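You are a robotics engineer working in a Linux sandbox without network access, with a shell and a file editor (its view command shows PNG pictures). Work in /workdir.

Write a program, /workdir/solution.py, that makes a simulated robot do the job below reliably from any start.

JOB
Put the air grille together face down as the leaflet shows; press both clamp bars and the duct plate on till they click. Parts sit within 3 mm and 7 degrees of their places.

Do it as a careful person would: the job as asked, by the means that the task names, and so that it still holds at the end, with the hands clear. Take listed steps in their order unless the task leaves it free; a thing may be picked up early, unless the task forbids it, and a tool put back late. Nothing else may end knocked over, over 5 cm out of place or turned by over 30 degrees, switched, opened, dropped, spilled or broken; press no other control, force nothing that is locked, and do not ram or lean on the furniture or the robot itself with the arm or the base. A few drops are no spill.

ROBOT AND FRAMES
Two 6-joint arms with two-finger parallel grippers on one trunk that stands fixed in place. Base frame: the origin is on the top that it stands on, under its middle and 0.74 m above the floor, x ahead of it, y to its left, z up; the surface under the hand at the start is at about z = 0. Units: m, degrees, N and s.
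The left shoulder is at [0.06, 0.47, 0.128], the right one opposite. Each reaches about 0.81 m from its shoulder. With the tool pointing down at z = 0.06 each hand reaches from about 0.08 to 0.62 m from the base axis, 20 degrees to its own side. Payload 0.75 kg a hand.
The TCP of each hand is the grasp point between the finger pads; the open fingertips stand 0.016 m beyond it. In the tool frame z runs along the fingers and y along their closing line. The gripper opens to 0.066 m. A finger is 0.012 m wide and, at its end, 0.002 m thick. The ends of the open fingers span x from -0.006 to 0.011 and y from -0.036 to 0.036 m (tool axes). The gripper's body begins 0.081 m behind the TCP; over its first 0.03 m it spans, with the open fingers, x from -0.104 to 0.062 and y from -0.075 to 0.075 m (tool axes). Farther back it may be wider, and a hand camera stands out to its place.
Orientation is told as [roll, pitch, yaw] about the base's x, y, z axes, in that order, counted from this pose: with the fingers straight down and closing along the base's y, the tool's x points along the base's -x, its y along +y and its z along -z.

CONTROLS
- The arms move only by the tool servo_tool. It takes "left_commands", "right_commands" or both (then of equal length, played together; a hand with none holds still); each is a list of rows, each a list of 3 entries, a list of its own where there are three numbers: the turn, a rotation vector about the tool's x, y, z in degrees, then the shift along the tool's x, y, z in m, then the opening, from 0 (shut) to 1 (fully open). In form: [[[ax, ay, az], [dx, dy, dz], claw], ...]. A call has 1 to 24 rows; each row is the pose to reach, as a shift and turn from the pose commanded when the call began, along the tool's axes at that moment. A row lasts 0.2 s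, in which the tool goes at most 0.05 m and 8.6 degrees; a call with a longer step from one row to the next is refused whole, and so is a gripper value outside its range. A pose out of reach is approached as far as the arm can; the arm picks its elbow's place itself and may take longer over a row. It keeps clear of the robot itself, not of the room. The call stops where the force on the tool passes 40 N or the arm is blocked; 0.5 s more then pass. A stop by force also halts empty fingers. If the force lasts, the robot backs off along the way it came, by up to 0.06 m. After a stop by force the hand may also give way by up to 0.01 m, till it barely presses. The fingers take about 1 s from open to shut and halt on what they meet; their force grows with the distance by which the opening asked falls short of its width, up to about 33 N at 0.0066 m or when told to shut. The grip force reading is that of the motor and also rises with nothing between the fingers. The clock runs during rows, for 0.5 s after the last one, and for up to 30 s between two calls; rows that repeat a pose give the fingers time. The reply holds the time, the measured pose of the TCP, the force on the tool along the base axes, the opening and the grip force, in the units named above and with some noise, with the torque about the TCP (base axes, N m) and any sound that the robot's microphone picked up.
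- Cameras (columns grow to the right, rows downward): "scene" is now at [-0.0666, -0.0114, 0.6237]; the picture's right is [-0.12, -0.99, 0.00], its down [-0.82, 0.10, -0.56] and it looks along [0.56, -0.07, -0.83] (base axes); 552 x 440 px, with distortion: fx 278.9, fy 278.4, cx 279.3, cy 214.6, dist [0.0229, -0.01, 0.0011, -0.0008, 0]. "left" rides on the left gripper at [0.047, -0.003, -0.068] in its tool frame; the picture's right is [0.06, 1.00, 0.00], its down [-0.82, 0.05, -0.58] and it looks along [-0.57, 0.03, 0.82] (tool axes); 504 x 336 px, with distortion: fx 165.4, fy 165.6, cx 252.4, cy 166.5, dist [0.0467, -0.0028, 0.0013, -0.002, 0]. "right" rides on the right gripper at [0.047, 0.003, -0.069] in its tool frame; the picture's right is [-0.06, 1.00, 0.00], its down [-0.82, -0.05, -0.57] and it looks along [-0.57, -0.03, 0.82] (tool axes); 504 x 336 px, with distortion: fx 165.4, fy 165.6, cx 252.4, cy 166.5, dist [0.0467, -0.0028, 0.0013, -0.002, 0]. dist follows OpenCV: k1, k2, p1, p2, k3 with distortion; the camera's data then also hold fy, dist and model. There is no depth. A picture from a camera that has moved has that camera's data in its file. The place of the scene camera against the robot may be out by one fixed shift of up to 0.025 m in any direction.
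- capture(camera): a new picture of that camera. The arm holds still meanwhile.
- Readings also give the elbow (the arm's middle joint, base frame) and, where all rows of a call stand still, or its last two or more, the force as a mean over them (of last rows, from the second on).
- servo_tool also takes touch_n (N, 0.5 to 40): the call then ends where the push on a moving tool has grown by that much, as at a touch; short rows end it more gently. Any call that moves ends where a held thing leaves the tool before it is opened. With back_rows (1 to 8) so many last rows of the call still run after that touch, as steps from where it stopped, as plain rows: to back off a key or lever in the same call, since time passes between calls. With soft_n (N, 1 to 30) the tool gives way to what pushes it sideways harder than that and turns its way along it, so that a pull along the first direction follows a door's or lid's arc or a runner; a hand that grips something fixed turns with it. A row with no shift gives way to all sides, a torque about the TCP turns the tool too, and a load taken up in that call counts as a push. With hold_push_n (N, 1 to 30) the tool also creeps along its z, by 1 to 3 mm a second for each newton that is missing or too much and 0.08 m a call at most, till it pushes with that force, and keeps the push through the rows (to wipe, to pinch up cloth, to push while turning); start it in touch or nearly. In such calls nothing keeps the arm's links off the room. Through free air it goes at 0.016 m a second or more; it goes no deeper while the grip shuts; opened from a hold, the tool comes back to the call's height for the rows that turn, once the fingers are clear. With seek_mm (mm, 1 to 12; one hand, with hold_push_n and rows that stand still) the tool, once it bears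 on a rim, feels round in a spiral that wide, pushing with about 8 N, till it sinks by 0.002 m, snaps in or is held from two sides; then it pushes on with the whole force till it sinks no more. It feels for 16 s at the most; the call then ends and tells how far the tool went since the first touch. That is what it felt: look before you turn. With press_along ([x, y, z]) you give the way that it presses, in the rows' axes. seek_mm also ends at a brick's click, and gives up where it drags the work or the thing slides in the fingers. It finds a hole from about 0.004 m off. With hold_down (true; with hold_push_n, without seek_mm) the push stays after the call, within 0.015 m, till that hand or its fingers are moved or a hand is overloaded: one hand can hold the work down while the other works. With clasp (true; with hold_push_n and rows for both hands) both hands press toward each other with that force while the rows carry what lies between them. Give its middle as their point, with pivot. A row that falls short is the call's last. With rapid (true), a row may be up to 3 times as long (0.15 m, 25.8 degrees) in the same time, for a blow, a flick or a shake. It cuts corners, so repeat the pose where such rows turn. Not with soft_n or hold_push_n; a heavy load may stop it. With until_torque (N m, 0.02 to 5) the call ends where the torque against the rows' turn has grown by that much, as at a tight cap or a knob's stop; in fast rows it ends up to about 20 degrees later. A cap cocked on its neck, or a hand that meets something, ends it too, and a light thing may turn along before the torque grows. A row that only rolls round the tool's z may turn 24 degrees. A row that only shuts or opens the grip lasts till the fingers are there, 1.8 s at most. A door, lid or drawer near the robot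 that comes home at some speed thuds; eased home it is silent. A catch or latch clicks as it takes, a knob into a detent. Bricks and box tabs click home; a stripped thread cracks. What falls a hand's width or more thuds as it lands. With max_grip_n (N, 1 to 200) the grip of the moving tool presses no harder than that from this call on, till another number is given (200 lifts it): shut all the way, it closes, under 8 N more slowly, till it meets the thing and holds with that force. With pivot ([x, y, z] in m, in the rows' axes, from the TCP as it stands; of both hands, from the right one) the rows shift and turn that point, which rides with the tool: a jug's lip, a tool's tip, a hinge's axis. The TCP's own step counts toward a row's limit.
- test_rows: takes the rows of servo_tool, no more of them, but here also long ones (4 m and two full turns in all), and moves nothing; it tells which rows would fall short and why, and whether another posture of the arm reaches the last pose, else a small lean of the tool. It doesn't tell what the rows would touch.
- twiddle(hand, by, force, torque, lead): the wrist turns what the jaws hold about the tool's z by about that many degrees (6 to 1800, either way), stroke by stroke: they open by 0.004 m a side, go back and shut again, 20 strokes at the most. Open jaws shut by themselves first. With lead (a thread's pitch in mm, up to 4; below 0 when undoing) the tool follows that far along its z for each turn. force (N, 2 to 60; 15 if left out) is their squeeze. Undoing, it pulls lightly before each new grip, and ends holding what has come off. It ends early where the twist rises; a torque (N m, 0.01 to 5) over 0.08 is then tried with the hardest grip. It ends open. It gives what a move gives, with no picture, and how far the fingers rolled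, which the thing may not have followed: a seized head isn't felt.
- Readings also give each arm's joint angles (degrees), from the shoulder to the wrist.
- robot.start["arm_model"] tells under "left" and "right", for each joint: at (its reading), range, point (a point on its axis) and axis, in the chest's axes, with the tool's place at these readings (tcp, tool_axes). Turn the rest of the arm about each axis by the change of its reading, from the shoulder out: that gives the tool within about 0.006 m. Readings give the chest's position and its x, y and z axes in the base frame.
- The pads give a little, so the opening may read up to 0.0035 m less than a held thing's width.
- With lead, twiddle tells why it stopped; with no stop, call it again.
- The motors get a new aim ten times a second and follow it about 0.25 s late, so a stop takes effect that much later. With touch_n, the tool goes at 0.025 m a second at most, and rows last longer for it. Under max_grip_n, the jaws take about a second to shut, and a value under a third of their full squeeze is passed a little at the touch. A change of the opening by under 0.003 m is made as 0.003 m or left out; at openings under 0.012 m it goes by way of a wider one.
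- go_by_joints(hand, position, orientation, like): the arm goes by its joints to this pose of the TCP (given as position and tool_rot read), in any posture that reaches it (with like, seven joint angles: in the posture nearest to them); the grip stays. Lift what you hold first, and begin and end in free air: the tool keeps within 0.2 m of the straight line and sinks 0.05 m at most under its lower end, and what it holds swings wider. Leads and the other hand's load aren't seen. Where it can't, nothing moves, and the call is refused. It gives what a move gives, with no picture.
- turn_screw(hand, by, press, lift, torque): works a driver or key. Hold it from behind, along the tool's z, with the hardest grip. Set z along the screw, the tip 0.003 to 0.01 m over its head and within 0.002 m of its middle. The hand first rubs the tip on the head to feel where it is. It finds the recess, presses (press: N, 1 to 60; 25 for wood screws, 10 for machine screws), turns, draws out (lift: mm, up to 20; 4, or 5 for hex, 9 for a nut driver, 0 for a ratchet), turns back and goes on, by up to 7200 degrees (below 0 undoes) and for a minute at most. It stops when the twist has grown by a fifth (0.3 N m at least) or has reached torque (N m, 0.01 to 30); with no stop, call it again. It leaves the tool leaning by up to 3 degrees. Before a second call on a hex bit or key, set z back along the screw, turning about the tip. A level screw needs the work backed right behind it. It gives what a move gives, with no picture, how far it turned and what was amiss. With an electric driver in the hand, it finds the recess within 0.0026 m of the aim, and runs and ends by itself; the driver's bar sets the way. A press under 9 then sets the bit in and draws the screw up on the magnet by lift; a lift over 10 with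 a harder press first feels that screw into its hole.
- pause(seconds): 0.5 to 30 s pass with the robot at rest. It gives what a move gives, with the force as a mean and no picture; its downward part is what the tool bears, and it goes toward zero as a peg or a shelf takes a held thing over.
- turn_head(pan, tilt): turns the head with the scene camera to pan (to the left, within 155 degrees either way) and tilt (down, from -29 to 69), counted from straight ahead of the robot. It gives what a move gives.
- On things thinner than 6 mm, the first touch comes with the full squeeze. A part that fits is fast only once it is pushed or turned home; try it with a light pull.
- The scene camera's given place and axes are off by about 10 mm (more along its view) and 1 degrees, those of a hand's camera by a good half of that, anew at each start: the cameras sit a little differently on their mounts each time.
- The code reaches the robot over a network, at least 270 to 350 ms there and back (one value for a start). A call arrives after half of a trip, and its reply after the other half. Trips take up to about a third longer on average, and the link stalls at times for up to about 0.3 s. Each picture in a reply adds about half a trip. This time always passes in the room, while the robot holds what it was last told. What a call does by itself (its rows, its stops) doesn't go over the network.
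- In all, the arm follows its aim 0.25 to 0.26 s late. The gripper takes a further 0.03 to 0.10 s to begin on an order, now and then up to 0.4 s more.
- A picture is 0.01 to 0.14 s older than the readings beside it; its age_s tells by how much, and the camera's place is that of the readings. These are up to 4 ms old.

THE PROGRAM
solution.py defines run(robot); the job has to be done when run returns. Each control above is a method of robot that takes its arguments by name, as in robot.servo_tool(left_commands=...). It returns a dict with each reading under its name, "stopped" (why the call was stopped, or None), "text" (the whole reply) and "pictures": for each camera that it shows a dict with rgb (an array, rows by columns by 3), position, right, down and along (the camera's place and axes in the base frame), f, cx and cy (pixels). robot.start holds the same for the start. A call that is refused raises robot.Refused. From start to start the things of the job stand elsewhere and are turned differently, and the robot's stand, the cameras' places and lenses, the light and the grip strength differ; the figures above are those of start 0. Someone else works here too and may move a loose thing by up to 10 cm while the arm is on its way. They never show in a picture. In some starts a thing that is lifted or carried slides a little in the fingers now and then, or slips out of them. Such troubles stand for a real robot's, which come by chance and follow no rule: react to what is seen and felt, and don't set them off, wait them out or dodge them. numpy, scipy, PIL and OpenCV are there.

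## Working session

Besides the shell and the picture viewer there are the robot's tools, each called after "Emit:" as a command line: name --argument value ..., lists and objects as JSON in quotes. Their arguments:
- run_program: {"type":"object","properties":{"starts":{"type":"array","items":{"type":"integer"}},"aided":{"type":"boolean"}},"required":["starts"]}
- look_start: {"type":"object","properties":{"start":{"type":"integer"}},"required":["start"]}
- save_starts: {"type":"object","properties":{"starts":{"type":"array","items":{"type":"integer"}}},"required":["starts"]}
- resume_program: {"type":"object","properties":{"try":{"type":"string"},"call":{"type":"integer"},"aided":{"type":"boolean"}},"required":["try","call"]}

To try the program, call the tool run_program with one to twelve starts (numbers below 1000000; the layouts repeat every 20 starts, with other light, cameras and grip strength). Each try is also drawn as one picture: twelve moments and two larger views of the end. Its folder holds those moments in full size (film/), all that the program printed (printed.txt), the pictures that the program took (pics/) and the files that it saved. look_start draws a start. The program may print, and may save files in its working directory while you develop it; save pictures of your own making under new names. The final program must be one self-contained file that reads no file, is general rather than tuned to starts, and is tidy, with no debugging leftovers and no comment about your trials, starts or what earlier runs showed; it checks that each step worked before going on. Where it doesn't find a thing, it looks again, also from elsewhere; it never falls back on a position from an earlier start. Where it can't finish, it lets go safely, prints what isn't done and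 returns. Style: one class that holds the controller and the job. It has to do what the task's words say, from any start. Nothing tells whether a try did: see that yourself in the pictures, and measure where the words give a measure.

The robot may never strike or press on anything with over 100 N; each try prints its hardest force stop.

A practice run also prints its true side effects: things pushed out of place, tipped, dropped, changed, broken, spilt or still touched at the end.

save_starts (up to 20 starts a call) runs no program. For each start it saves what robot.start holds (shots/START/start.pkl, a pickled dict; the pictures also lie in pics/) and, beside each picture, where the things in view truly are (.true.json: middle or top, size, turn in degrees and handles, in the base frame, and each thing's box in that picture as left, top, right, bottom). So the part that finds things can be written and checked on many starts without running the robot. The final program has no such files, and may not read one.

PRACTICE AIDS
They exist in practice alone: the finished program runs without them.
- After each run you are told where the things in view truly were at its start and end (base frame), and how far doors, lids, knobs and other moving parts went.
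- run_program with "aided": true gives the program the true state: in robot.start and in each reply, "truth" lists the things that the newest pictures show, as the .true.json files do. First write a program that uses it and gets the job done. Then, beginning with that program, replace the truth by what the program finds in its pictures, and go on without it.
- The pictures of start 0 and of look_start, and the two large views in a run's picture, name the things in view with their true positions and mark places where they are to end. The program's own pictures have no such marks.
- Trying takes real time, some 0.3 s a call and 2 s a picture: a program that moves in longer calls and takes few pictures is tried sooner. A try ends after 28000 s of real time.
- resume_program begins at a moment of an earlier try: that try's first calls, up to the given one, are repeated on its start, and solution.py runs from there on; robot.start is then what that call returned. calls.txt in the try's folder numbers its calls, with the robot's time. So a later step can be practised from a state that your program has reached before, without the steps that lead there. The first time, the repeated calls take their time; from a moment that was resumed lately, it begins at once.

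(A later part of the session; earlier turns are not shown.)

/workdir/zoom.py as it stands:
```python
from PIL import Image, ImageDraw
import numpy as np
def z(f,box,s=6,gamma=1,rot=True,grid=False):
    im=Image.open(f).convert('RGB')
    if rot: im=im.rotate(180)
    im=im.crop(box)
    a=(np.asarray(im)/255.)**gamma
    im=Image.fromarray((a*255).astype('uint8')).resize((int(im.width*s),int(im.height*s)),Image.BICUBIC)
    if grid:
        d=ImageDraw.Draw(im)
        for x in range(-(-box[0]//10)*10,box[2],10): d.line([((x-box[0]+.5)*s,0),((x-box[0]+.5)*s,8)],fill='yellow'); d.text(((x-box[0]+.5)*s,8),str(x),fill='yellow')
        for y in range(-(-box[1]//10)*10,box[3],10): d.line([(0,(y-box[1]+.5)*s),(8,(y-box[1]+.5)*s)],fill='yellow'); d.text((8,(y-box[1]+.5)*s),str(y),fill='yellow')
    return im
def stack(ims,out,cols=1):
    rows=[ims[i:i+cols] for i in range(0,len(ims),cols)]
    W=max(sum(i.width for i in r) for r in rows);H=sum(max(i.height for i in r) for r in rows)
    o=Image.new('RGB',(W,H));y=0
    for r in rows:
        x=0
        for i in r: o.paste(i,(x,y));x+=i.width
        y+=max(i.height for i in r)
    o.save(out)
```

```bash
cd /workdir && sed -n 1,360p src/f_job.py
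```

```text
# ---------------------------------------------------------------- the job

STEPS = ([(SLAT, flat(0, y, 4)) for y in range(-60, 61, 20)] + [(BAR, flat(x, 0, 24, 90)) for x in (-50, 50)]
         + [(CASSETTE, flat(z=34)), (PLATE, flat(z=36)), (SHUTTER, flat(z=59.5))])
OTHER = dict(left='right', right='left')
PARKING = dict(left=hand_at((250, 400, 210), -20), right=hand_at((250, -400, 210), 20))
MEETING = (290, 0, 140)                 # where one hand passes a part to the other
SEARCH_PLACES = [flat(x, y) for y in (120, -120, 300, -300) for x in (230, 420)]
# How far off an expected pose may be, along and about the thing's own axes.
SLID, LEVEL, TILTED = (3, 3, 0.05, 0.03, 0.03, 2), (10, 10, 3, 0.3, 0.3, 5), (10, 10, 6, 8, 8, 5)
ROUGH, FALLEN = (30, 30, 10, 5, 5, 10), (30, 30, 15, 10, 10, 10)


class Trouble(Exception):
    """A step did not work out."""


def expect(condition, trouble):
    if not condition:
        raise Trouble(trouble)


def new_thing(kind, T, strayed=False):
    """A thing at a pose; one that has `strayed` is only somewhere near it and may lie any way."""
    return Record(identity=object(), kind=kind, pose=T, strayed=strayed, tidy=not strayed)


def grips(kind):
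    """The ways to hold a thing (tool in the thing's frame), each with its lean."""
    return [(lean, flat(yaw=yaw) @ tips_at(np.multiply(kind.pinch, (1, side, 1)), 0, lean)) for lean, yaw, side in
            product(range(kind.lean, 26, 5), range(0, 360, kind.every), (1, -1) if kind.pinch[1] else (1,))]


def facing_away(part):
    """The turn that makes a held part's x point away from the hand's camera."""
    return flat(yaw=180 * (part.in_hand[0, 0] > 0))


def side_of(T):
    return 'left' if T[1, 3] > 0 else 'right'


class GrilleJob:
    """The controller of both arms and the steps of the assembly."""

    def __init__(self, robot):
        self.robot = robot
        self.arms = {hand: Record(offsets=np.zeros(6), opening=OPEN, held=None, aim=None) for hand in SIDE}
        self.frame = None
        self.scene_shift = np.zeros(3)
        self.sightings = []
        self.loose = []
        self.fitted = []
        self.clicked = False
        self.note(robot.start)
        for hand, arm in self.arms.items():
            arm.mount = find_mount(make_view(robot.start['pictures'][hand]), hand, arm.width)

    # ------------------------------------------------------------ moving

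    def note(self, reply):
        self.reply = reply
        self.clicked = self.clicked or 'heard' in reply['text'] and 'snap' in reply['text']
        for hand, arm in self.arms.items():
            turn = Rotation.from_euler('xyz', reply[hand + '_tool_rot'], degrees=True).as_rotvec(degrees=True)
            arm.read = pose(1000 * np.array(reply[hand + '_position']), turn) @ DOWN
            arm.width = 1000 * reply[hand + '_grip_width']
            if arm.held:
                arm.held.pose = self.tool(hand) @ arm.held.in_hand

    def tool(self, hand):
        """Where the tool really is: the joint readings corrected by their learnt offsets."""
        arm = self.arms[hand]
        return tool_pose(hand, joint_angles(hand, arm.read) + arm.offsets)

    def joints_for(self, hand, T):
        return joint_angles(hand, T) - self.arms[hand].offsets

    def reachable(self, hand, T, spare=0):
        if stretch(hand, T) > 604 - spare:
            return False
        joints = self.joints_for(hand, T)
        return (stretch(hand, tool_pose(hand, joints)) < LONGEST - spare
                and joints[2] < 168 and abs(joints[4]) < 120 and abs(joints[5]) < 165)

    def take_hold(self, hand):
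        """Commands an arm in free air to stay where it is, which makes the commanded pose known."""
        arm = self.arms[hand]
        arm.aim = tool_pose(hand, joint_angles(hand, arm.read) + joint_play(hand, arm.read)[0])
        turn = Rotation.from_matrix((arm.aim @ DOWN)[:3, :3]).as_euler('xyz', degrees=True)
        self.note(self.robot.go_by_joints(hand=hand, position=list(arm.aim[:3, 3] / 1000), orientation=list(turn)))

    def send(self, hand, aims, **options):
        """Plays commanded poses as rows."""
        arm = self.arms[hand]
        for first in range(0, len(aims), 24):
            batch = aims[first:first + 24]
            steps = [unpose(inv(arm.aim) @ aim) for aim in batch]
            rows = [[list(step[3:]), list(step[:3] / 1000), arm.opening / OPEN] for step in steps]
            self.note(self.robot.servo_tool(**{hand + '_commands': rows}, **options))
            arm.aim = batch[-1]
            expect(not self.reply['stopped'], self.reply['stopped'])
            if arm.held:
                expect(arm.width > arm.held.kind.thick - 1.4, f'the {arm.held.kind.name} has slipped out')

    def follow(self, hand, path, settle=2):
        """Runs through joint positions, aiming past the sag and the friction of each joint."""
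        aims = []
        for before, joints in zip(path, path[1:]):
            sag, band = joint_play(hand, tool_pose(hand, joints))
            aims.append(tool_pose(hand, joints + sag + band * np.clip((joints - before) / 0.03, -1, 1)))
        self.send(hand, aims + aims[-1:] * settle + [tool_pose(hand, path[-1] + sag)])

    def line(self, hand, start, goal, pace):
        return [self.joints_for(hand, between(start, goal, share)) for share in shares(start, goal, pace)]

    def glide(self, hand, goal, pace=15):
        """Goes straight to a pose."""
        self.follow(hand, self.line(hand, self.tool(hand), goal, pace))

    def rise(self, hand, height):
        self.glide(hand, within_reach(hand, withdrawn(self.tool(hand), height)))

    def travel(self, hand, goal, height=120):
        """Goes up to a safe height, swings over by the joints and comes down on a pose."""
        start = self.tool(hand)
        up, over = (within_reach(hand, raised(T, max(0, height - T[2, 3]))) for T in (start, goal))
        swing = np.linspace(self.joints_for(hand, up), self.joints_for(hand, over), 9)
        poses = [tool_pose(hand, joints) for joints in swing]
        count = np.ceil(8 * max(rows_needed(A, B, 35) for A, B in zip(poses, poses[1:]))) + 1
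        self.follow(hand, self.line(hand, start, up, 25)[:-1] + list(np.linspace(swing[0], swing[-1], int(count)))
                    + self.line(hand, over, goal, 25)[1:])

    def steady(self, hand, goal, tolerance=0.7):
        """Goes to a nearby pose and aims anew until the readings agree with it."""
        upright = level(goal @ DOWN)
        for _ in range(5):
            miss = unpose(inv(upright) @ self.tool(hand) @ inv(goal) @ upright)
            if (abs(miss) < tolerance * np.array([1, 1, 2, 1, 1, 0.6])).all():
                break
            self.glide(hand, goal)

    def grip(self, hand, opening):
        arm = self.arms[hand]
        arm.opening = opening
        self.send(hand, [arm.aim] * 3)

    def press(self, hand):
        """Pushes straight down, harder and harder until a click is heard, and eases off again."""
        still, down = [self.arms[hand].aim] * 12, list(-self.tool(hand)[2, :3])
        for force in (10, 14, 18, 22, 26, 30, 30):
            if not self.clicked:
                self.send(hand, still, hold_push_n=force, press_along=down)
        self.send(hand, still, hold_push_n=2, press_along=down)

    def lift_off(self, hand, height=45):
        """Rises from a press or a stop, after which the commanded pose is not known."""
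        arm = self.arms[hand]
        goal = within_reach(hand, withdrawn(self.tool(hand), height))
        for _ in range(3):
            arm.aim = tool_pose(hand, joint_angles(hand, arm.read))
            if goal[2, 3] - self.tool(hand)[2, 3] > 15:
                self.glide(hand, goal)
        self.take_hold(hand)

    def park(self, hand):
        if norm(self.tool(hand)[:3, 3] - PARKING[hand][:3, 3]) > 30:
            self.travel(hand, PARKING[hand], 160)

    # ------------------------------------------------------------ seeing

    def look(self, camera):
        view = make_view(self.robot.capture(camera=camera)['pictures'][camera])
        if camera in SIDE:
            arm = self.arms[camera]
            hide_fingers(view, arm.mount, arm.width + (1 if arm.held else 0))
            view.camera = self.tool(camera) @ arm.mount
        else:
            view.camera[:3, 3] += self.scene_shift
        return view

    def hover(self, hand, T, height, aside=0, turn=0):
        """Looks down on a place."""
        yaw = heading(hand, T[:3, 3])
        spot = apply(flat(*T[:2, 3], 0, yaw), (-40, aside, height))
        self.park(OTHER[hand])
        self.arms[hand].opening = OPEN
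        self.travel(hand, within_reach(hand, hand_at(spot, yaw + turn, 8)))
        return self.look(hand)

    def watch(self, hand):
        self.arms[hand].opening = OPEN
        self.travel(hand, self.lookout(hand), 150)
        self.sight_frame(self.look(hand), 15, 4)

    def bodies(self, without):
        """What may hide a thing: the frame with the parts in it, and the parts in the hands."""
        return [(thing.kind.shape, thing.pose) for thing in [self.frame] + [arm.held for arm in self.arms.values()]
                if thing not in (None, without)]

    def candidates(self, view, thing, reach, turn, slack, heights=(0,)):
        """Fits of a thing near where it was last seen, without those of other parts of its kind."""
        fits = search(view, thing.kind, thing.pose, reach, turn, slack, self.bodies(thing), 2 if reach < 30 else 10,
                      heights)
        known = [self.frame.pose @ part.seat for part in self.fitted if part.kind is thing.kind]
        known += [part.pose for part in self.loose if part.kind is thing.kind and not part.strayed and part is not thing]
        return [fit for fit in fits if not any(
            norm((inv(T) @ fit.world)[1:3, 3] * (1, 0.5)) < 8 and gap(thing.kind, T, fit.world) < 30 for T in known)]

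    def sight(self, view, thing, reach, turn, slack=LEVEL, least=0.5, heights=(0,)):
        """Finds a thing near where it was last seen and notes its pose; None if it is not there."""
        for fit in self.candidates(view, thing, reach, turn, slack, heights):
            if fit.score > least:
                thing.pose = fit.world
                return fit

    def sight_frame(self, view, reach=9, turn=2):
        self.frame.pose = level(self.frame.pose)
        expect(self.sight(view, self.frame, reach, turn, least=0.45), 'the frame is not where it was')

    def spot(self, view, kind):
        """Where things of a kind seem to lie in the scene camera's picture, the likeliest first."""
        fits = search(view, kind, flat(350, 0, kind.floor), 400, 180, (30, 30, 10, 2, 2, 10), tries=12 if kind.slim else 6)
        return [new_thing(kind, level(fit.world, kind.floor)) for fit in fits
                if norm(fit.world[:2, 3]) < 750 and fit.score > 0.85 * fits[0].score]

    def calibrate(self, hand, thing):
        """Learns the offsets of the joint readings from looks at a thing that lies level."""
        arm = self.arms[hand]
        for stand, reach in (((190, 50, -20), 55), ((150, -50, 20), 35)):
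            view = self.hover(hand, thing.pose, *stand)
            thing.pose = level(thing.pose, thing.kind.floor)
            fit = self.sight(view, thing, reach, 9, ROUGH)
            expect(fit, f'the {thing.kind.name} is not where it was')
            self.sightings.append((hand, thing, joint_angles(hand, arm.read), arm.mount @ fit.pose))
            for side, offsets in joint_offsets(self.sightings).items():
                self.arms[side].offsets = offsets
            thing.pose = level(self.tool(hand) @ arm.mount @ fit.pose, thing.kind.floor)

    def get_bearings(self):
        """Finds the frame and the parts, and learns the errors of both arms and of the scene camera."""
        overview = self.look('scene')
        self.frame = self.spot(overview, FRAME)[0]
        roughly = self.frame.pose
        self.calibrate('right', self.frame)
        self.scene_shift = self.frame.pose[:3, 3] - roughly[:3, 3]
        overview.camera[:3, 3] += self.scene_shift
        cassette, rack = (self.spot(overview, kind)[0] for kind in (CASSETTE, RACK))
        self.calibrate('right', cassette)
        self.calibrate('left', self.frame)
        self.calibrate('left', rack)
        slats = sorted((rack.pose @ flat(0, 28 * k) for k in range(-3, 4)), key=lambda T: T[0, 3])
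        self.loose = [new_thing(SLAT, T) for T in slats] + [cassette]
        for kind, count in ((BAR, 2), (PLATE, 1), (SHUTTER, 1)):
            self.loose += self.spot(overview, kind)[:count]

    def find_frame(self):
        """Looks for the frame anew, in case it was moved."""
        hand = self.free_hand()
        self.frame.pose = level(self.frame.pose, 0)
        for stand in ((200, 0, 0), (230, 80, -25), (230, -80, 25)):
            if self.sight(self.hover(hand, self.frame.pose, *stand), self.frame, 120, 45, least=0.5):
                return self.park(hand)
        raise Trouble('the frame is lost')

    def hunt(self, part):
        """Looks from above for a part that has strayed."""
        hand, around = side_of(part.pose), level(part.pose, 0)
        kinds = (SLAT, FLAT_SLAT) if part.kind.name == SLAT.name else (BAR if part.kind.slim else part.kind,)
        for stand in ((170, 0, 0), (200, 80, -25), (200, -80, 25)):
            view = self.hover(hand, around, *stand)
            found = [(fit, kind) for kind in kinds
                     for fit in self.candidates(view, new_thing(kind, around), 120, 180, FALLEN, (2, 12, 27, 44))]
            fit, kind = max(found, key=lambda pair: pair[0].score, default=(None, None))
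            if fit and fit.score > (0.65 if kind.slim else 0.5):
                part.kind, part.pose, part.strayed, part.tidy = kind, fit.world, False, False
                return True
        return False

    def measure(self, hand, afresh=False):
        """How far the held part is from its seat. A part that hides the frame is watched by the other hand."""
        arm = self.arms[hand]
        part = arm.held
        if part.kind in (CASSETTE, PLATE):
            view = self.look(OTHER[hand])
            expect(self.sight(view, self.frame, 6, 2, SLID, 0.4), 'the frame is not where it was')
            expect(self.sight(view, part, 15, 6 if afresh else 2, (10, 10, 6, 3, 3, 5), least=0.45)
                   or self.sight(view, part, 25, 15, TILTED, 0.45, (0, -8)), f'the {part.kind.name} has slid')
            part.in_hand = inv(self.tool(hand)) @ part.pose
        else:
            view = self.look(hand)
            self.sight_frame(view, 12 if afresh else 5)
            self.measure_held(view, arm, afresh)
        return self.off_seat(part, self.tool(hand) @ part.in_hand)

    def measure_held(self, view, arm, afresh):
        """Finds how the part really lies in the fingers; `afresh` if it may have slid far."""
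        part, seen = arm.held, inv(arm.mount) @ arm.held.in_hand
        if part.kind.slim:
            turn = facing_away(part)
            part.in_hand = arm.mount @ follow_ends(view, part.kind, seen @ turn, afresh) @ turn
            return
        others = [(self.frame.kind.shape, inv(view.camera) @ self.frame.pose)]
        pads = pose(part.kind.pinch)
        slides = [(0, 0, 0)] + afresh * list(product((0, -5, 5), (0, -5), (0, -10, 10)))
        fits = [refine(view, part.kind.shape, seen @ pads @ pose((x, 0, z), (0, pitch, 0)) @ inv(pads),
                       (3 if afresh else 1, 1, 2, 2, 3, 3), others, reaches=(8, 5, 3, 2) if afresh else (4, 3, 2))
                for x, z, pitch in slides]
        fit = max(fits, key=lambda fit: fit.score - norm(unpose(inv(seen) @ fit.pose)) / 200)
        expect(fit.score > 0.35, f'the {part.kind.name} has slid')
        part.in_hand = arm.mount @ fit.pose

    def off_seat(self, part, T):
        return unpose(inv(self.frame.pose @ part.seat) @ T)

    # ------------------------------------------------------------ planning

    def free_hand(self):
        """The empty hand that is nearer to the frame."""
        hand = side_of(self.frame.pose)
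        return OTHER[hand] if self.arms[hand].held else hand

    def strain(self, hand, T, other=None):
        """How awkward a pose is for an arm; infinite if it is out of reach."""
        if not self.reachable(hand, T):
            return np.inf
        return 0.4 * max(stretch(hand, T) - 560, 0) + 0.07 * abs(joint_angles(hand, T)[5]) + crowding(T, other)

    def plan(self, hand, thing, goals, other=None):
        """The best grip on a thing (tool in its frame) for taking it to one of the goals; None if there is none."""
        obstacles = [(body.kind.shape, body.pose) for body in [self.frame] + self.loose
                     if body is not thing and not body.strayed and norm((body.pose - thing.pose)[:3, 3]) < 250]
        options = []
        for lean, grip in grips(thing.kind):
            cost = lean + self.strain(hand, raised(thing.pose @ grip, 25))
            if cost < np.inf:
                cost += min(self.strain(hand, goal @ grip, other) for goal in goals)
                cost += 10 * buried(obstacles, apply(thing.pose @ grip, hand_points(thing.kind.wide)))
                options.append((cost, grip))
        cost, grip = min(options, key=lambda option: option[0], default=(np.inf, None))
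        return grip if cost < np.inf else None

    def mouths(self, frame, kind, seat):
        """The poses of a part just over its seat, each way round that it may lie there."""
        return [raised(frame @ seat, kind.mouth + 10 - seat[2, 3]) @ flat(yaw=yaw) for yaw in range(0, 360, kind.period)]

    def watcher(self, hand, kind):
        return self.lookout(OTHER[hand]) if kind in (CASSETTE, PLATE) else None

    def plan_pick(self, part, seat):
        """The hand that is to take a part, and its grip; if need be, one that cannot reach the seat as yet."""
        near = side_of(part.pose)
        seats = self.mouths(self.frame.pose, part.kind, seat)
        choices = [(near, seats), (OTHER[near], seats), (near, [part.pose])]
        for hand, goals in [('right', [part.pose]), ('left', [part.pose])] if part.kind is FLAT_SLAT else choices:
            grip = self.plan(hand, part, goals, self.watcher(hand, part.kind))
            if grip is not None:
                return hand, grip
```

```bash
cd /workdir && sed -n 361,700p src/f_job.py; cat src/z_debug.py
```

```text
        raise Trouble(f'the {part.kind.name} is out of reach')

    def lookout(self, hand):
        """The pose from which a hand's camera sees the frame over a corner."""
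        centre = self.frame.pose[:3, 3]
        yaw = heading(hand, centre)
        yaw += np.clip(wrap(yaw_of(self.frame.pose) + 45 - yaw, 90), -25, 25)
        return hand_at(apply(flat(*centre[:2], 0, yaw), (-165, 0, 135)), yaw, 35)

    def seats_in_reach(self, frame, spare):
        """Whether all seats still to fill could be reached, with some length of arm to `spare`."""
        return all(any(self.reachable('right' if kind in (CASSETTE, PLATE) else 'left', mouth @ grip, spare)
                       for mouth in self.mouths(frame, kind, seat)[:1] for _, grip in grips(kind)[::-1])
                   for kind, seat in STEPS[len(self.fitted):])

    # ------------------------------------------------------------ handling

    def grasp(self, hand, thing, grip, slack, margin=6):
        """Comes down on a thing, looking once more from close by, and shuts the fingers on it."""
        arm, kind = self.arms[hand], thing.kind
        clear = flat(z=kind.top - kind.pinch[2] + margin)
        arm.opening = kind.wide if kind.slim else max(kind.wide, 40)
        self.travel(hand, thing.pose @ clear @ grip, min(self.tool(hand)[2, 3] - 10, 120))
        expect(self.sight(self.look(hand), thing, 6, 2, slack, 0.45), f'the {kind.name} is not where it was')
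        arm.opening = kind.wide
        self.steady(hand, thing.pose @ clear @ grip, 1.5)
        if kind is FLAT_SLAT:
            self.glide(hand, thing.pose @ grip, 4)
        else:
            self.steady(hand, thing.pose @ grip, 1)
        seen = inv(self.tool(hand)) @ thing.pose
        self.grip(hand, 0)
        if kind is BAR and abs(arm.width - SIDEWAYS_BAR.thick) < abs(arm.width - BAR.thick):
            thing.kind = SIDEWAYS_BAR
        if abs(arm.width - thing.kind.thick) > 1.4:
            thing.kind = kind
            self.grip(hand, kind.wide)
            raise Trouble(f'the fingers missed the {kind.name}')
        # Shutting centres the thing between the pads and turns it parallel to them.
        tips = pose((3, 0, 16))
        miss = unpose(inv(tips) @ seen @ grip @ tips)
        thing.in_hand = tips @ pose(miss[:3] * (1, 0, 1), miss[3:] * (0, 1, 0)) @ inv(grip @ tips)
        thing.home = thing.pose
        arm.held = thing

    def release(self, hand):
        arm = self.arms[hand]
        kind, arm.held = arm.held.kind, None
        self.grip(hand, kind.loose)

    def shift_frame(self, in_reach):
        """Slides the frame as little as is needed to make `in_reach(frame pose, spare length)` hold."""
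        start = level(self.frame.pose)
        if in_reach(start, 0 if self.fitted else 6):
            return
        corners = list(product((-105, 105), (-105, 105), (0,)))

        def bother(T):
            """The boards lie close by on both sides, so going sideways counts for more."""
            before, after = apply(start, corners)[:, 1], apply(T, corners)[:, 1]
            return gap(FRAME, start, T) + 3 * max(after.max() - before.max(), before.min() - after.min(), 0)

        goals = sorted((flat(x, y) @ start @ flat(yaw=yaw) for x, y, yaw in
                        product(range(-100, 1, 10), range(-90, 91, 10), range(-25, 26, 5))), key=bother)
        goal = next((T for T in goals if in_reach(T, 12)), None)
        expect(goal is not None, 'the frame is out of reach')
        hand = self.free_hand()
        self.sight_frame(self.hover(hand, start, 150))
        grip = self.plan(hand, self.frame, [raised(goal, 25)])
        expect(grip is not None, 'the frame is out of reach')
        self.grasp(hand, self.frame, grip, LEVEL)
        self.glide(hand, level(goal, self.frame.pose[2, 3]) @ inv(self.frame.in_hand), 5)
        self.release(hand)
        self.rise(hand, 45)
        self.sight_frame(self.hover(hand, goal, 150), 15, 5)

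    def approach(self, part, seat):
        """Brings a hand over a part and tells whether it is there."""
        hand, grip = self.plan_pick(part, seat)
        kind = part.kind
        self.park(OTHER[hand])
        self.arms[hand].opening = kind.wide if kind is SLAT and part.tidy else OPEN
        self.travel(hand, within_reach(hand, part.pose @ grip @ pose((0, 0, -60))))
        slack = FALLEN if not part.tidy else LEVEL if kind.slim else TILTED
        least = 0.72 if kind.slim and part.tidy else 0.55
        reach = 12 if kind is SLAT and part.tidy else 20
        return self.sight(self.look(hand), part, reach, 90 if kind is SHUTTER else 8, slack, least, (0, -8))

    def find(self, kind, seat):
        """A loose part of this kind, with a hand over it."""
        for surveyed in (False, True):
            if surveyed:
                self.survey(kind)
            for part in [part for part in self.loose if part.kind.name == kind.name]:
                if not part.strayed and self.approach(part, seat) or self.hunt(part) and self.approach(part, seat):
                    return part
                self.loose.remove(part)
        raise Trouble(f'no {kind.name} is to be found')

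    def survey(self, kind):
        """Notes places at which to look for a part that is missing."""
        for hand in SIDE:
            self.park(hand)
        overview = self.look('scene')
        likely = [thing.pose for form in ((FLAT_SLAT, SLAT) if kind is SLAT else (kind,))
                  for thing in self.spot(overview, form)[:2]]
        self.loose += [new_thing(kind, T, strayed=True) for T in likely + [self.frame.pose] + SEARCH_PLACES]

    def pick(self, kind, seat):
        """Finds a part and lifts it."""
        self.shift_frame(self.seats_in_reach)
        part = self.find(kind, seat)
        self.loose = [other for other in self.loose if other is not part and not other.strayed] + [part]
        if part.kind.slim and part.tidy:
            part.pose = level(part.pose)
        hand, grip = self.plan_pick(part, seat)
        self.park(OTHER[hand])
        self.grasp(hand, part, grip, LEVEL if part.kind.slim and part.tidy else TILTED, 6 if part.tidy else 14)
        self.loose.remove(part)
        self.rise(hand, 30)
        return hand

    def hand_over(self, giver):
        """Passes a slat or bar to the other hand, which takes it a quarter turn further round."""
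        taker, part = OTHER[giver], self.arms[giver].held
        kind, side = part.kind.rolled, SIDE[giver]
        middle = part.in_hand @ facing_away(part) @ flat(z=part.kind.top / 2)
        self.park(taker)
        self.travel(giver, pose(MEETING, (-45 * side, 0, 0)) @ inv(middle), MEETING[2])
        turned = new_thing(kind, self.tool(giver) @ middle @ pose(turn=(90 * side, 0, 0)) @ flat(0, 0, -kind.top / 2, 180))
        grip = tips_at(kind.pinch, 0, 20)
        self.arms[taker].opening = OPEN
        self.travel(taker, turned.pose @ flat(z=70) @ grip, 0)
        self.glide(taker, turned.pose @ flat(z=40) @ grip)
        fits = search(self.look(taker), kind, turned.pose, 15, 6, TILTED, heights=(0, -7, 7))
        expect(fits and fits[0].score > 0.45, f'the {kind.name} is not seen in the other hand')
        turned.pose = fits[0].world
        self.arms[giver].held = None
        try:
            self.grasp(taker, turned, grip, TILTED)
        finally:
            self.arms[giver].held = part
        turned.home = part.home
        self.release(giver)
        self.rise(giver, 60)
        self.park(giver)
        return taker

    def above(self, part, height):
        """The tool's pose for holding a part over its seat with its underside at a height."""
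        return self.frame.pose @ raised(part.seat, height - part.seat[2, 3]) @ inv(part.in_hand)

    def bring_over(self, hand, seat):
        """Carries the held part to its seat, the way round that suits the arm best."""
        part = self.arms[hand].held
        kind, grip = part.kind, inv(part.in_hand)
        self.shift_frame(lambda frame, spare: any(self.reachable(hand, mouth @ grip, spare - 6)
                                                  for mouth in self.mouths(frame, kind, seat)))
        strains = [self.strain(hand, within_reach(hand, mouth @ grip), self.watcher(hand, kind))
                   + stretch(hand, mouth @ grip) - stretch(hand, within_reach(hand, mouth @ grip))
                   for mouth in self.mouths(self.frame.pose, kind, seat)]
        part.seat = seat @ flat(yaw=kind.period * np.argmin(strains))
        if kind in (CASSETTE, PLATE):
            self.watch(OTHER[hand])
        else:
            self.park(OTHER[hand])
        # Held a little ahead, a long part leaves the near rim in view and shows its own near end well.
        first = self.above(part, kind.mouth + 18) @ pose((0 if kind in (CASSETTE, PLATE) else -12, 0, 0))
        self.travel(hand, within_reach(hand, first), first[2, 3] + 7)
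        self.measure(hand, afresh=True)

    def line_up(self, hand, part):
        for _ in range(4):
            self.steady(hand, self.above(part, part.kind.mouth + 4))
            miss = self.measure(hand)
            if abs(miss[:2]).max() < 0.9 and abs(miss[5]) < (2 if part.kind is SHUTTER else 0.6):
                return
        expect(abs(miss[:2]).max() < 3, f'the {part.kind.name} cannot be brought over its seat')

    def enter(self, hand, part):
        """Dips a slat or bar below the rim. An end that catches there tips it, which tells which way it is off."""
        for _ in range(4):
            self.line_up(hand, part)
            before = part.in_hand
            self.glide(hand, self.above(part, part.kind.mouth - 7), 4)
            self.measure(hand)
            tipped = unpose(inv(before) @ part.in_hand)[4]
            if abs(tipped) < 1.6:
                return
            self.rise(hand, 14)
            part.in_hand = part.in_hand @ flat(-2 * np.sign(tipped))
        raise Trouble(f'the {part.kind.name} catches on the rim')

    def lower_in(self, hand, seat):
        """Lines the held part up over its seat and lowers it in."""
        part = self.arms[hand].held
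        kind = part.kind
        self.bring_over(hand, seat)
        if kind.slim:
            self.enter(hand, part)
        else:
            self.line_up(hand, part)
            self.glide(hand, self.above(part, kind.mouth - 3), 4)
        if kind is SLAT:
            self.steady(hand, self.above(part, 19))
        self.clicked = False
        self.glide(hand, self.above(part, seat[2, 3] + (kind in (BAR, PLATE))), 5)
        miss = self.measure(hand)
        expect(self.clicked or miss[2] < 4.5 and abs(miss[3:5]).max() < 5, f'the {kind.name} did not go in')

    def press_home(self, hand):
        """Presses the held part and lets go of it if it clicks; a bar is first gripped nearer to its middle."""
        part = self.arms[hand].held
        if part.kind is BAR:
            self.grip(hand, BAR.loose)
            tool = self.tool(hand)
            self.steady(hand, pose(0.55 * (part.pose - tool)[:3, 3] * (1, 1, 0)) @ tool, 1)
            part.in_hand = inv(self.tool(hand)) @ tool @ part.in_hand
            self.grip(hand, 0)
        try:
            self.press(hand)
        finally:
            if self.clicked:
                self.release(hand)
        self.lift_off(hand)
        return self.clicked

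    def check(self, hand, part):
        """Looks whether a part sits in its seat."""
        self.arms[hand].opening = OPEN
        self.glide(hand, within_reach(hand, self.tool(hand) @ pose((-10, 0, 0))))
        view = self.look(hand)
        work = new_thing(assembled(self.fitted + [part]), level(self.frame.pose))
        fits = search(view, work.kind, work.pose, 9, 2, LEVEL)
        expect(fits and fits[0].score > 0.45, 'the frame is not where it was')
        self.frame.pose = fits[0].world
        part.pose = self.frame.pose @ part.seat
        slack = (0.7, 0.7, 1, 1, 0.7, 0.5) if part.kind.slim else (3, 3, 3, 3, 3, 5)
        found = self.sight(view, part, 1, 0, slack)
        expect(found and (abs(self.off_seat(part, part.pose)) < (3, 3, 4, 5, 5, 6)).all(),
               f'the {part.kind.name} is not in its seat')
        self.fitted.append(part)
        self.frame.kind = work.kind

    def put_back(self, hand):
        """Sets the held part down where it was taken from."""
        part = self.arms[hand].held
        goal = part.home @ inv(part.in_hand)
        self.park(OTHER[hand])
        self.travel(hand, within_reach(hand, raised(goal, 25)), goal[2, 3] + part.kind.mouth + 16)
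        self.steady(hand, within_reach(hand, raised(goal, 12)))
        self.glide(hand, within_reach(hand, goal), 5)
        self.loose.insert(0, new_thing(part.kind, part.pose, strayed=True))
        self.release(hand)
        self.rise(hand, 45)

    def recover(self, let_go):
        """Gets both hands into the open, notes where a part fell, and looks where the frame now is."""
        for hand, arm in sorted(self.arms.items(), key=lambda item: item[1].held is not None):
            if arm.held and (arm.width < arm.held.kind.thick - 1.2 or 'left the tool' in self.reply['text']):
                self.loose.insert(0, new_thing(arm.held.kind, arm.held.pose, strayed=True))
                arm.held = None
            if self.tool(hand)[2, 3] < 200:
                self.lift_off(hand, 50)
            self.take_hold(hand)
            if arm.held and let_go:
                self.put_back(hand)
        self.find_frame()

    def fit(self, kind, seat):
        """Takes a part, turns it the right way up, and puts it into its seat."""
        hand = next((hand for hand, arm in self.arms.items() if arm.held), None) or self.pick(kind, seat)
        if self.arms[hand].held.kind is not kind:
            hand = self.hand_over(hand)
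        self.lower_in(hand, seat)
        part = self.arms[hand].held
        if kind not in (BAR, PLATE):
            self.release(hand)
            self.rise(hand, 45)
        elif not self.press_home(hand):
            expect(kind is BAR, f'the {kind.name} did not click')
            # A bar that lies in its seat and does not click is upside down.
            hand = self.hand_over(self.hand_over(hand))
            self.lower_in(hand, seat)
            part = self.arms[hand].held
            expect(self.press_home(hand), f'the {kind.name} did not click')
        try:
            self.check(hand, part)
        except Trouble:
            self.loose.insert(0, new_thing(kind, part.pose, strayed=True))
            raise

    def run(self):
        for hand in SIDE:
            self.take_hold(hand)
            self.park(hand)
        self.get_bearings()
        for kind, seat in STEPS:
            for attempt in range(7):
                try:
                    if attempt:
                        self.recover(let_go=attempt % 2 == 0)
                    self.fit(kind, seat)
                    break
                except (Trouble, self.robot.Refused) as trouble:
                    print(f'{kind.name}: {trouble}')
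            else:
                raise Trouble(f'a {kind.name} could not be fitted')
        for hand in SIDE:
            self.park(hand)


def run(robot):
    GrilleJob(robot).run()


# ---- development only
import pickle, time, traceback, re
np.set_printoptions(precision=1, suppress=True, linewidth=200)
LOG = open('dev.txt', 'w'); SHOTS = []; T0 = time.time()
_print = print
def say(*a): _print(*a, file=LOG, flush=True)
def print(*a): _print(*[str(x)[:110] for x in a]); say('TROUBLE', *a)
_refine, _search = refine, search
DEPTH = [0]
def refine(view, shape, T, slack, others=(), *a, **k):
    f = _refine(view, shape, T, slack, others, *a, **k)
    if not DEPTH[0] and hasattr(view, 'fits'): view.fits.append((None, f, T, others and [(NAME(s), P) for s, P in others]))
    return f
def NAME(shape): return next((n for n, k in globals().items() if isinstance(k, Record) and getattr(k, 'shape', None) is shape), 'FRAME')
def search(view, kind, around, reach, turn, slack, others=(), *a, **k):
    DEPTH[0] += 1
    try: fs = _search(view, kind, around, reach, turn, slack, others, *a, **k)
    finally: DEPTH[0] -= 1
    if hasattr(view, 'fits'):
        for f in fs[:1]: view.fits.append((NAME(kind.shape), f, around, [(NAME(s), P) for s, P in others]))
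    say('   search', kind.name, reach, ' ; '.join(f'sc {f.score:.2f} seen {f.seen:.0f} d {unpose(inv(around) @ f.world)}' for f in fs[:1]), [round(float(f.score), 2) for f in fs[1:3]])
    return fs
class Spy:
    def __init__(s, robot): s.r = robot; s.start = robot.start; s.Refused = robot.Refused; s.n = 0; s.truth = None
    def __getattr__(s, name):
        def call(**k):
            r = getattr(s.r, name)(**k); s.n += 1
            if r.get('truth'): s.truth = r['truth']
            extra = [l for l in r['text'].split('\n') if not re.match(r'(time|left_|right_|chest|head pan|left joints|right joints)', l)]
            if name != 'capture' and (extra or r['stopped']): say(f'  #{s.n} {name} !!', r['stopped'], extra, {a: b for a, b in k.items() if a.endswith('_n')})
            return r
        return call
class Debug(GrilleJob):
    def look(s, camera):
        raw = {}
        r0 = s.robot
        class Tap:
            def capture(_, camera): raw.update(r0.capture(camera=camera)); return raw
        s.robot = Tap()
        try: v = super().look(camera)
        finally: s.robot = r0
        v.fits = []
        SHOTS.append(dict(call=r0.n, cam=camera, pic=raw['pictures'][camera], camera=v.camera, hidden=np.packbits(v.hidden), fits=v.fits, truth=raw.get('truth'),
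                          tools={h: s.tool(h) for h in SIDE}, mounts={h: a.mount for h, a in s.arms.items()}, widths={h: a.width for h, a in s.arms.items()}))
        say(f'  look {len(SHOTS)-1} {camera} #{r0.n} t={s.reply["time"]} real={time.time()-T0:.0f}')
        return v
    def tr(s, name, near):
        L = [t for t in s.robot.truth or [] if t['name'].endswith(name)]
        if L:
            t = min(L, key=lambda t: norm(np.array(t['centre']) * 1000 - near[:3, 3] - (0, 0, 8)))
            return flat(*np.array(t['centre'][:2]) * 1000, t['centre'][2] * 1000 - t['size'][2] * 500, t['yaw'] + 90 * ('bar' in name)), t['tilt']
    def measure_held(s, view, hand, afresh):
        p = s.arms[hand].held; a = p.in_hand; n = len(view.fits)
        try: super().measure_held(view, hand, afresh)
        finally:
            L = view.fits[n:]; f = min(L, key=lambda e: norm(s.arms[hand].mount @ e[1].pose - p.in_hand)); view.fits[n:] = [f]; f = f[1]
            say(f'   held sc {f.score:.2f} seen {f.seen:.0f} d', unpose(inv(a) @ p.in_hand), 'spr', f.spread[[0, 2, 4]], [round(float(e[1].score), 2) for e in L[1:]] or '')
    def rel(s, p, near):
        a, b = s.tr('frame', s.frame.pose), s.tr(p.kind.name, near)
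        if a and b:
            F = a[0] @ flat(yaw=180 * round((yaw_of(s.frame.pose) - yaw_of(a[0])) / 180)); u = unpose(inv(p.seat) @ inv(F) @ b[0]); return f'truth {u[:3]} yaw {wrap(u[5], p.kind.period):.0f} tilt {b[1]}'
    def measure(s, hand, afresh=False):
        m = super().measure(hand, afresh); p = s.arms[hand].held
        say('   MEASURE', m, s.rel(p, s.tool(hand) @ p.in_hand), 'F', s.reply[hand + '_wrist_force'])
        if p.kind not in (CASSETTE, PLATE):
            s.look(OTHER[hand]); SHOTS[-1]['side'] = dict(kind=NAME(p.kind.shape), frame=s.frame.pose, seat=p.seat, part=s.tool(hand) @ p.in_hand, afresh=afresh, fitted=[(NAME(q.kind.shape), q.seat) for q in s.fitted])
        return m
    def check(s, hand, part):
        try: super().check(hand, part)
        finally:
            say('   CHECK', part.kind.name, s.off_seat(part, part.pose), s.rel(part, part.pose))
            s.look(OTHER[hand]); SHOTS[-1]['side'] = dict(kind=NAME(part.kind.shape), frame=s.frame.pose, seat=part.seat, part=part.pose, afresh='check', fitted=[(NAME(q.kind.shape), q.seat) for q in s.fitted if q is not part])
    def calibrate(s, hand, thing):
        super().calibrate(hand, thing); say('offsets', hand, s.arms[hand].offsets, 'mount', unpose(inv(nominal_mount(hand)) @ s.arms[hand].mount))
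    def plan(s, hand, part, goals, *a):
        r = super().plan(hand, part, goals, *a); say('PLAN', part.kind.name, len(s.fitted), 'lean', round(180 - tilt_of(r[0])), 'at', unpose(part.pose), 'to', unpose(goals[r[1]])[[0, 1, 5]]); return r
    def grip(s, hand, opening):
        super().grip(hand, opening); say(f'  grip {opening} -> {s.arms[hand].width:.1f} #{s.robot.n}', s.reply[hand + '_finger_force'])
    def press(s, hand, *a, **k):
        A = s.tool(hand); r = super().press(hand, *a, **k); say('  pressed', s.tool(hand)[:3, 3] - A[:3, 3], s.reply[hand + '_wrist_force']); return r
def run(robot):
    try: job = Debug(Spy(robot)); job.run()
    except Exception:
        say(traceback.format_exc()); print(traceback.format_exc().splitlines()[-1][:200])
        try:
            for c in ('left', 'right', 'scene'): job.look(c)
        except Exception: pass
    finally:
        for sh in SHOTS:
            sh['fits'] = [(n, dict(vars(f)), a, o) for n, f, a, o in sh['fits']]
            for _, f, _, _ in sh['fits']:
                if 'edges' in f: f['edges'] = f['edges'].points.astype('f4')
        pickle.dump(SHOTS, open('shots.pkl', 'wb'))
        say('END', len(job.fitted))
```

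```bash
cd /workdir && cat dev.py u3.py tr.py lg.py; ls runs | tail -30; df -h . | tail -1
```

```text
import glob,json,pickle,time,sys
exec(''.join(open(f).read() for f in sorted(glob.glob('/workdir/src/[a-e]_*.py'))))
from PIL import Image,ImageDraw
from zoom import stack
np.set_printoptions(precision=2,suppress=True,linewidth=200)
def loadv(f):
    d=json.load(open(f.replace('.png','.json')));d['rgb']=np.array(Image.open(f).convert('RGB'));v=make_view(d);v.raw=d['rgb'];v.name=f;return v
def darkmask(v):
    g=cv2.GaussianBlur(v.raw.astype('f4').max(2),(0,0),1);m=(g<42).astype('u1');m[:135]=0
    m=cv2.morphologyEx(m,cv2.MORPH_OPEN,np.ones((7,7),'u1'))
    n,l=cv2.connectedComponents(m);keep=set(l[-5:,:].ravel())|set(l[200:,:3].ravel())|set(l[200:,-3:].ravel());keep.discard(0)
    v.hidden=cv2.dilate(np.isin(l,list(keep)).astype('u1'),np.ones((9,9),'u1'))>0
    return v
def show(v,fits,s=2,gamma=.7,crop=None,text=None,mask=False):
    raw=v.raw.astype('f4')
    if mask: raw=raw+v.hidden[...,None]*np.array([0,0,70])
    im=cv2.resize(((raw.clip(0,255)/255.)**gamma*255).astype('u1'),None,fx=s,fy=s,interpolation=cv2.INTER_CUBIC);al=[]
    for f in fits:
        if isinstance(f,np.ndarray): uv,fd=f,np.zeros(len(f))
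        elif not hasattr(f,'edges'): continue
        else: uv=project(v,apply(f.pose,f.edges.points));fd=f.found
        al.append(uv)
        for u,q in zip(uv,fd): cv2.circle(im,(int((u[0]+.5)*s),int((u[1]+.5)*s)),1 if s>2 else 0,(0,255,0) if q>.5 else (255,0,0),-1)
    if crop is True and al:
        a=np.concatenate(al);lo=np.maximum(a.min(0)-12,0)*s;hi=(a.max(0)+12)*s;im=im[int(lo[1]):int(hi[1]),int(lo[0]):int(hi[0])]
    elif crop not in(None,True): im=im[int(crop[1]*s):int(crop[3]*s),int(crop[0]*s):int(crop[2]*s)]
    im=Image.fromarray(im[::-1,::-1] if v.raw.shape[0]<400 else im)
    if text: ImageDraw.Draw(im).text((2,2),text,fill=(255,255,0))
    return im
def calib(build,par,views,free,iters=(3,2,2,1.5),ground='table'):
    """views: [view,T(cam frame)]"""
    from scipy.optimize import least_squares
    for R in iters:
        sol=build(par);sh=model(sol,1.5);obs=[]
        V0=np.concatenate([c for c,_ in sol]);dV=[(np.concatenate([c for c,_ in build({**par,k:par[k]+.01})])-V0)/.01 for k in free]
        # sample -> (i,j,t)
        ij=[];o=0
        for corners,_ in sol:
            planes = ConvexHull(corners).equations
            planes = planes[np.unique(planes.round(5) + 0.0, axis=0, return_index=True)[1]]
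            on = (abs(corners @ planes[:, :3].T + planes[:, 3]) < 1e-4).astype(int)
            for i,j in np.argwhere(np.triu(on@on.T==2,1)):
                c=max(1,int(norm(corners[j]-corners[i])/1.5));ij+=[(i+o,j+o,(k+.5)/c) for k in range(c)]
            o+=len(corners)
        ij=np.array(ij);I,J,t=ij[:,0].astype(int),ij[:,1].astype(int),ij[:,2:]
        dP=np.array([d[I]*(1-t)+d[J]*t for d in dV])
        for v,T in views:
            e=outline(v,sh,T,ground=ground);off,st=crossings(v,e,R);w=st*np.exp(-(off/R)**2);k=w.argmax(1);r=np.arange(len(k));ok=st[r,k]>.4
            obs.append((e.index[ok],e.across[ok],(e.pixels+e.across*off[r,k][:,None])[ok]))
        nf=len(free)
        def res(x):
            P=sh.points+np.tensordot(x[:nf],dP,1);out=[x*.1]
            for i,((v,T),(idx,n,u)) in enumerate(zip(views,obs)):
                d=x[nf+6*i:][:6];out.append(((project(v,apply(T@pose(d[:3],d[3:]),P[idx]))-u)*n).sum(1))
            return np.concatenate(out)
        r=least_squares(res,np.zeros(nf+6*len(views)),loss='cauchy',f_scale=R/5,max_nfev=15)
        par={**par,**{k:par[k]+r.x[i] for i,k in enumerate(free)}}
        for i,vw in enumerate(views): d=r.x[nf+6*i:][:6];vw[1]=vw[1]@pose(d[:3],d[3:])
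        print(R,len(r.fun),np.median(abs(r.fun)).round(3),{k:round(float(par[k]),2) for k in free})
    return par
def coarse(v,sh,W,rad=25,yaws=(-6,-3,0,3,6),ground='table',slack=(30,30,10,5,5,10),tol=3):
    g=np.arange(-rad,rad+1,2.5);S=np.array([(x,y,0) for x in g for y in g]);Ci=inv(v.camera);c=[]
    for a in yaws:
        T=Ci@W@flat(yaw=a);sc=sweep(v,sh,T,S@Ci[:3,:3].T,tol,ground=ground);k=sc.argmax();c.append((sc[k],Ci@pose(S[k])@W@flat(yaw=a)))
    c.sort(key=lambda q:-q[0])
    return max((refine(v,sh,T,slack,ground=ground,reaches=(8,6,3,2)) for _,T in c[:3]),key=lambda f:f.score)
def plot(series,title='',w=310,h=230,yr=None):
    im=Image.new('RGB',(w,h),'white');d=ImageDraw.Draw(im);P=np.array([(x,y) for x,y,*_ in series],float)
    lo,hi=P.min(0)-1e-6,P.max(0)+1e-6
    if yr: lo[1],hi[1]=yr
    f=lambda x,y:(32+(x-lo[0])/(hi[0]-lo[0])*(w-40),h-16-(y-lo[1])/(hi[1]-lo[1])*(h-30))
    for k in np.linspace(0,1,5):
        y=lo[1]+k*(hi[1]-lo[1]);d.line([f(lo[0],y),f(hi[0],y)],fill=(220,220,220));d.text((0,f(0,y)[1]-5),'%.2f'%y,fill='black')
        x=lo[0]+k*(hi[0]-lo[0]);d.text((f(x,0)[0]-12,h-12),'%.0f'%x,fill='black')
    for x,y,c,*r in series:
        u,v=f(x,y);d.ellipse([u-2,v-2,u+2,v+2],fill=c if not r or r[0] else None,outline=c)
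    d.text((60,0),title,fill='black');return im
def loadrun(d):
    return pickle.load(open(glob.glob(f'/workdir/runs/{d}/shots.pkl')[0],'rb'))
def viewof(sh):
    v=make_view(sh['pic']);v.raw=sh['pic']['rgb'];v.camera=sh['camera'];v.hidden=np.unpackbits(sh['hidden'])[:v.hidden.size].reshape(v.hidden.shape)>0
    if sh['cam']!='scene': hide_fingers(v,sh['mounts'][sh['cam']],sh['widths'][sh['cam']]+1)
    return v
def fitsof(sh):
    return [Record(**{**f,'edges':Record(points=f['edges'])}) for _,f,_,_ in sh['fits'] if 'edges' in f]
from dev import *
ims=[]
for r,ids in eval(sys.argv[1]):
    S=loadrun(r)
    for i in ids: ims.append(show(viewof(S[i]),[] if 'raw' in sys.argv else fitsof(S[i]),s=float(sys.argv[3]),gamma=.8,crop=eval(sys.argv[4]),text=f'{r} {i}'))
stack(ims,'v/a.png',int(sys.argv[2]))
import sys,re
# tr.py run pattern : prints MEASURE/held lines from the PLAN before each matching TROUBLE
for d in sys.argv[2:]:
    L=open(f'runs/{d}/dev.txt').read().split('\n')
    for i,l in enumerate(L):
        if l.startswith('TROUBLE') and re.search(sys.argv[1],l):
            j=max(k for k in range(i) if L[k].startswith('PLAN'))
            print('==',d,L[j][:100]);look=''
            for m in L[j+1:i+1]:
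                if m.startswith('  look'): look=look or m.split()[1]
                elif 'held' in m: print(' ',look,re.sub(r' +',' ',m)[:62],end=' ')
                elif 'MEASURE' in m: print(re.sub(r' +',' ',m).split(' F ')[0][8:]);look=''
                elif 'search' in m and 'frame' not in m: print(' ',look,re.sub(r' +',' ',m)[:90]);look=''
                elif 'TROUBLE' in m: print(m[:80])
import sys,re,glob,numpy as np
np.set_printoptions(precision=1,suppress=True,linewidth=200)
G={}
for f in sorted(glob.glob(f'runs/{sys.argv[1]}_*/dev.txt')):
    L=open(f).read().split('\n')
    for i,l in enumerate(L):
        if l.startswith('   CHECK'):
            k=l.split()[1];m=np.array(re.search(r'\[(.*?)\]',l).group(1).split(),float);sc=float(re.search(r'sc ([\d.]+)',L[i-1]+' sc 0').group(1))
            G.setdefault(k,[]).append(np.r_[m,100*sc])
for k,v in G.items():
    v=np.array(v);print(k,len(v),'mean',v.mean(0),'maxabs',abs(v).max(0)[:6],'scores',np.sort(v[:,6])[:6])
013_start2
014_start2
014_start3
014_start9
015_start0
015_start1
015_start10
015_start17
015_start18
015_start3
015_start7
015_start9
016_start1
016_start10
016_start17
016_start18
016_start6
016_start7
017_start22
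017_start23
017_start24
017_start25
017_start26
017_start28
017_start29
017_start31
017_start32
017_start33
017_start34
017_start35
/dev/vda        252G  5.1G   77G   7% /
```

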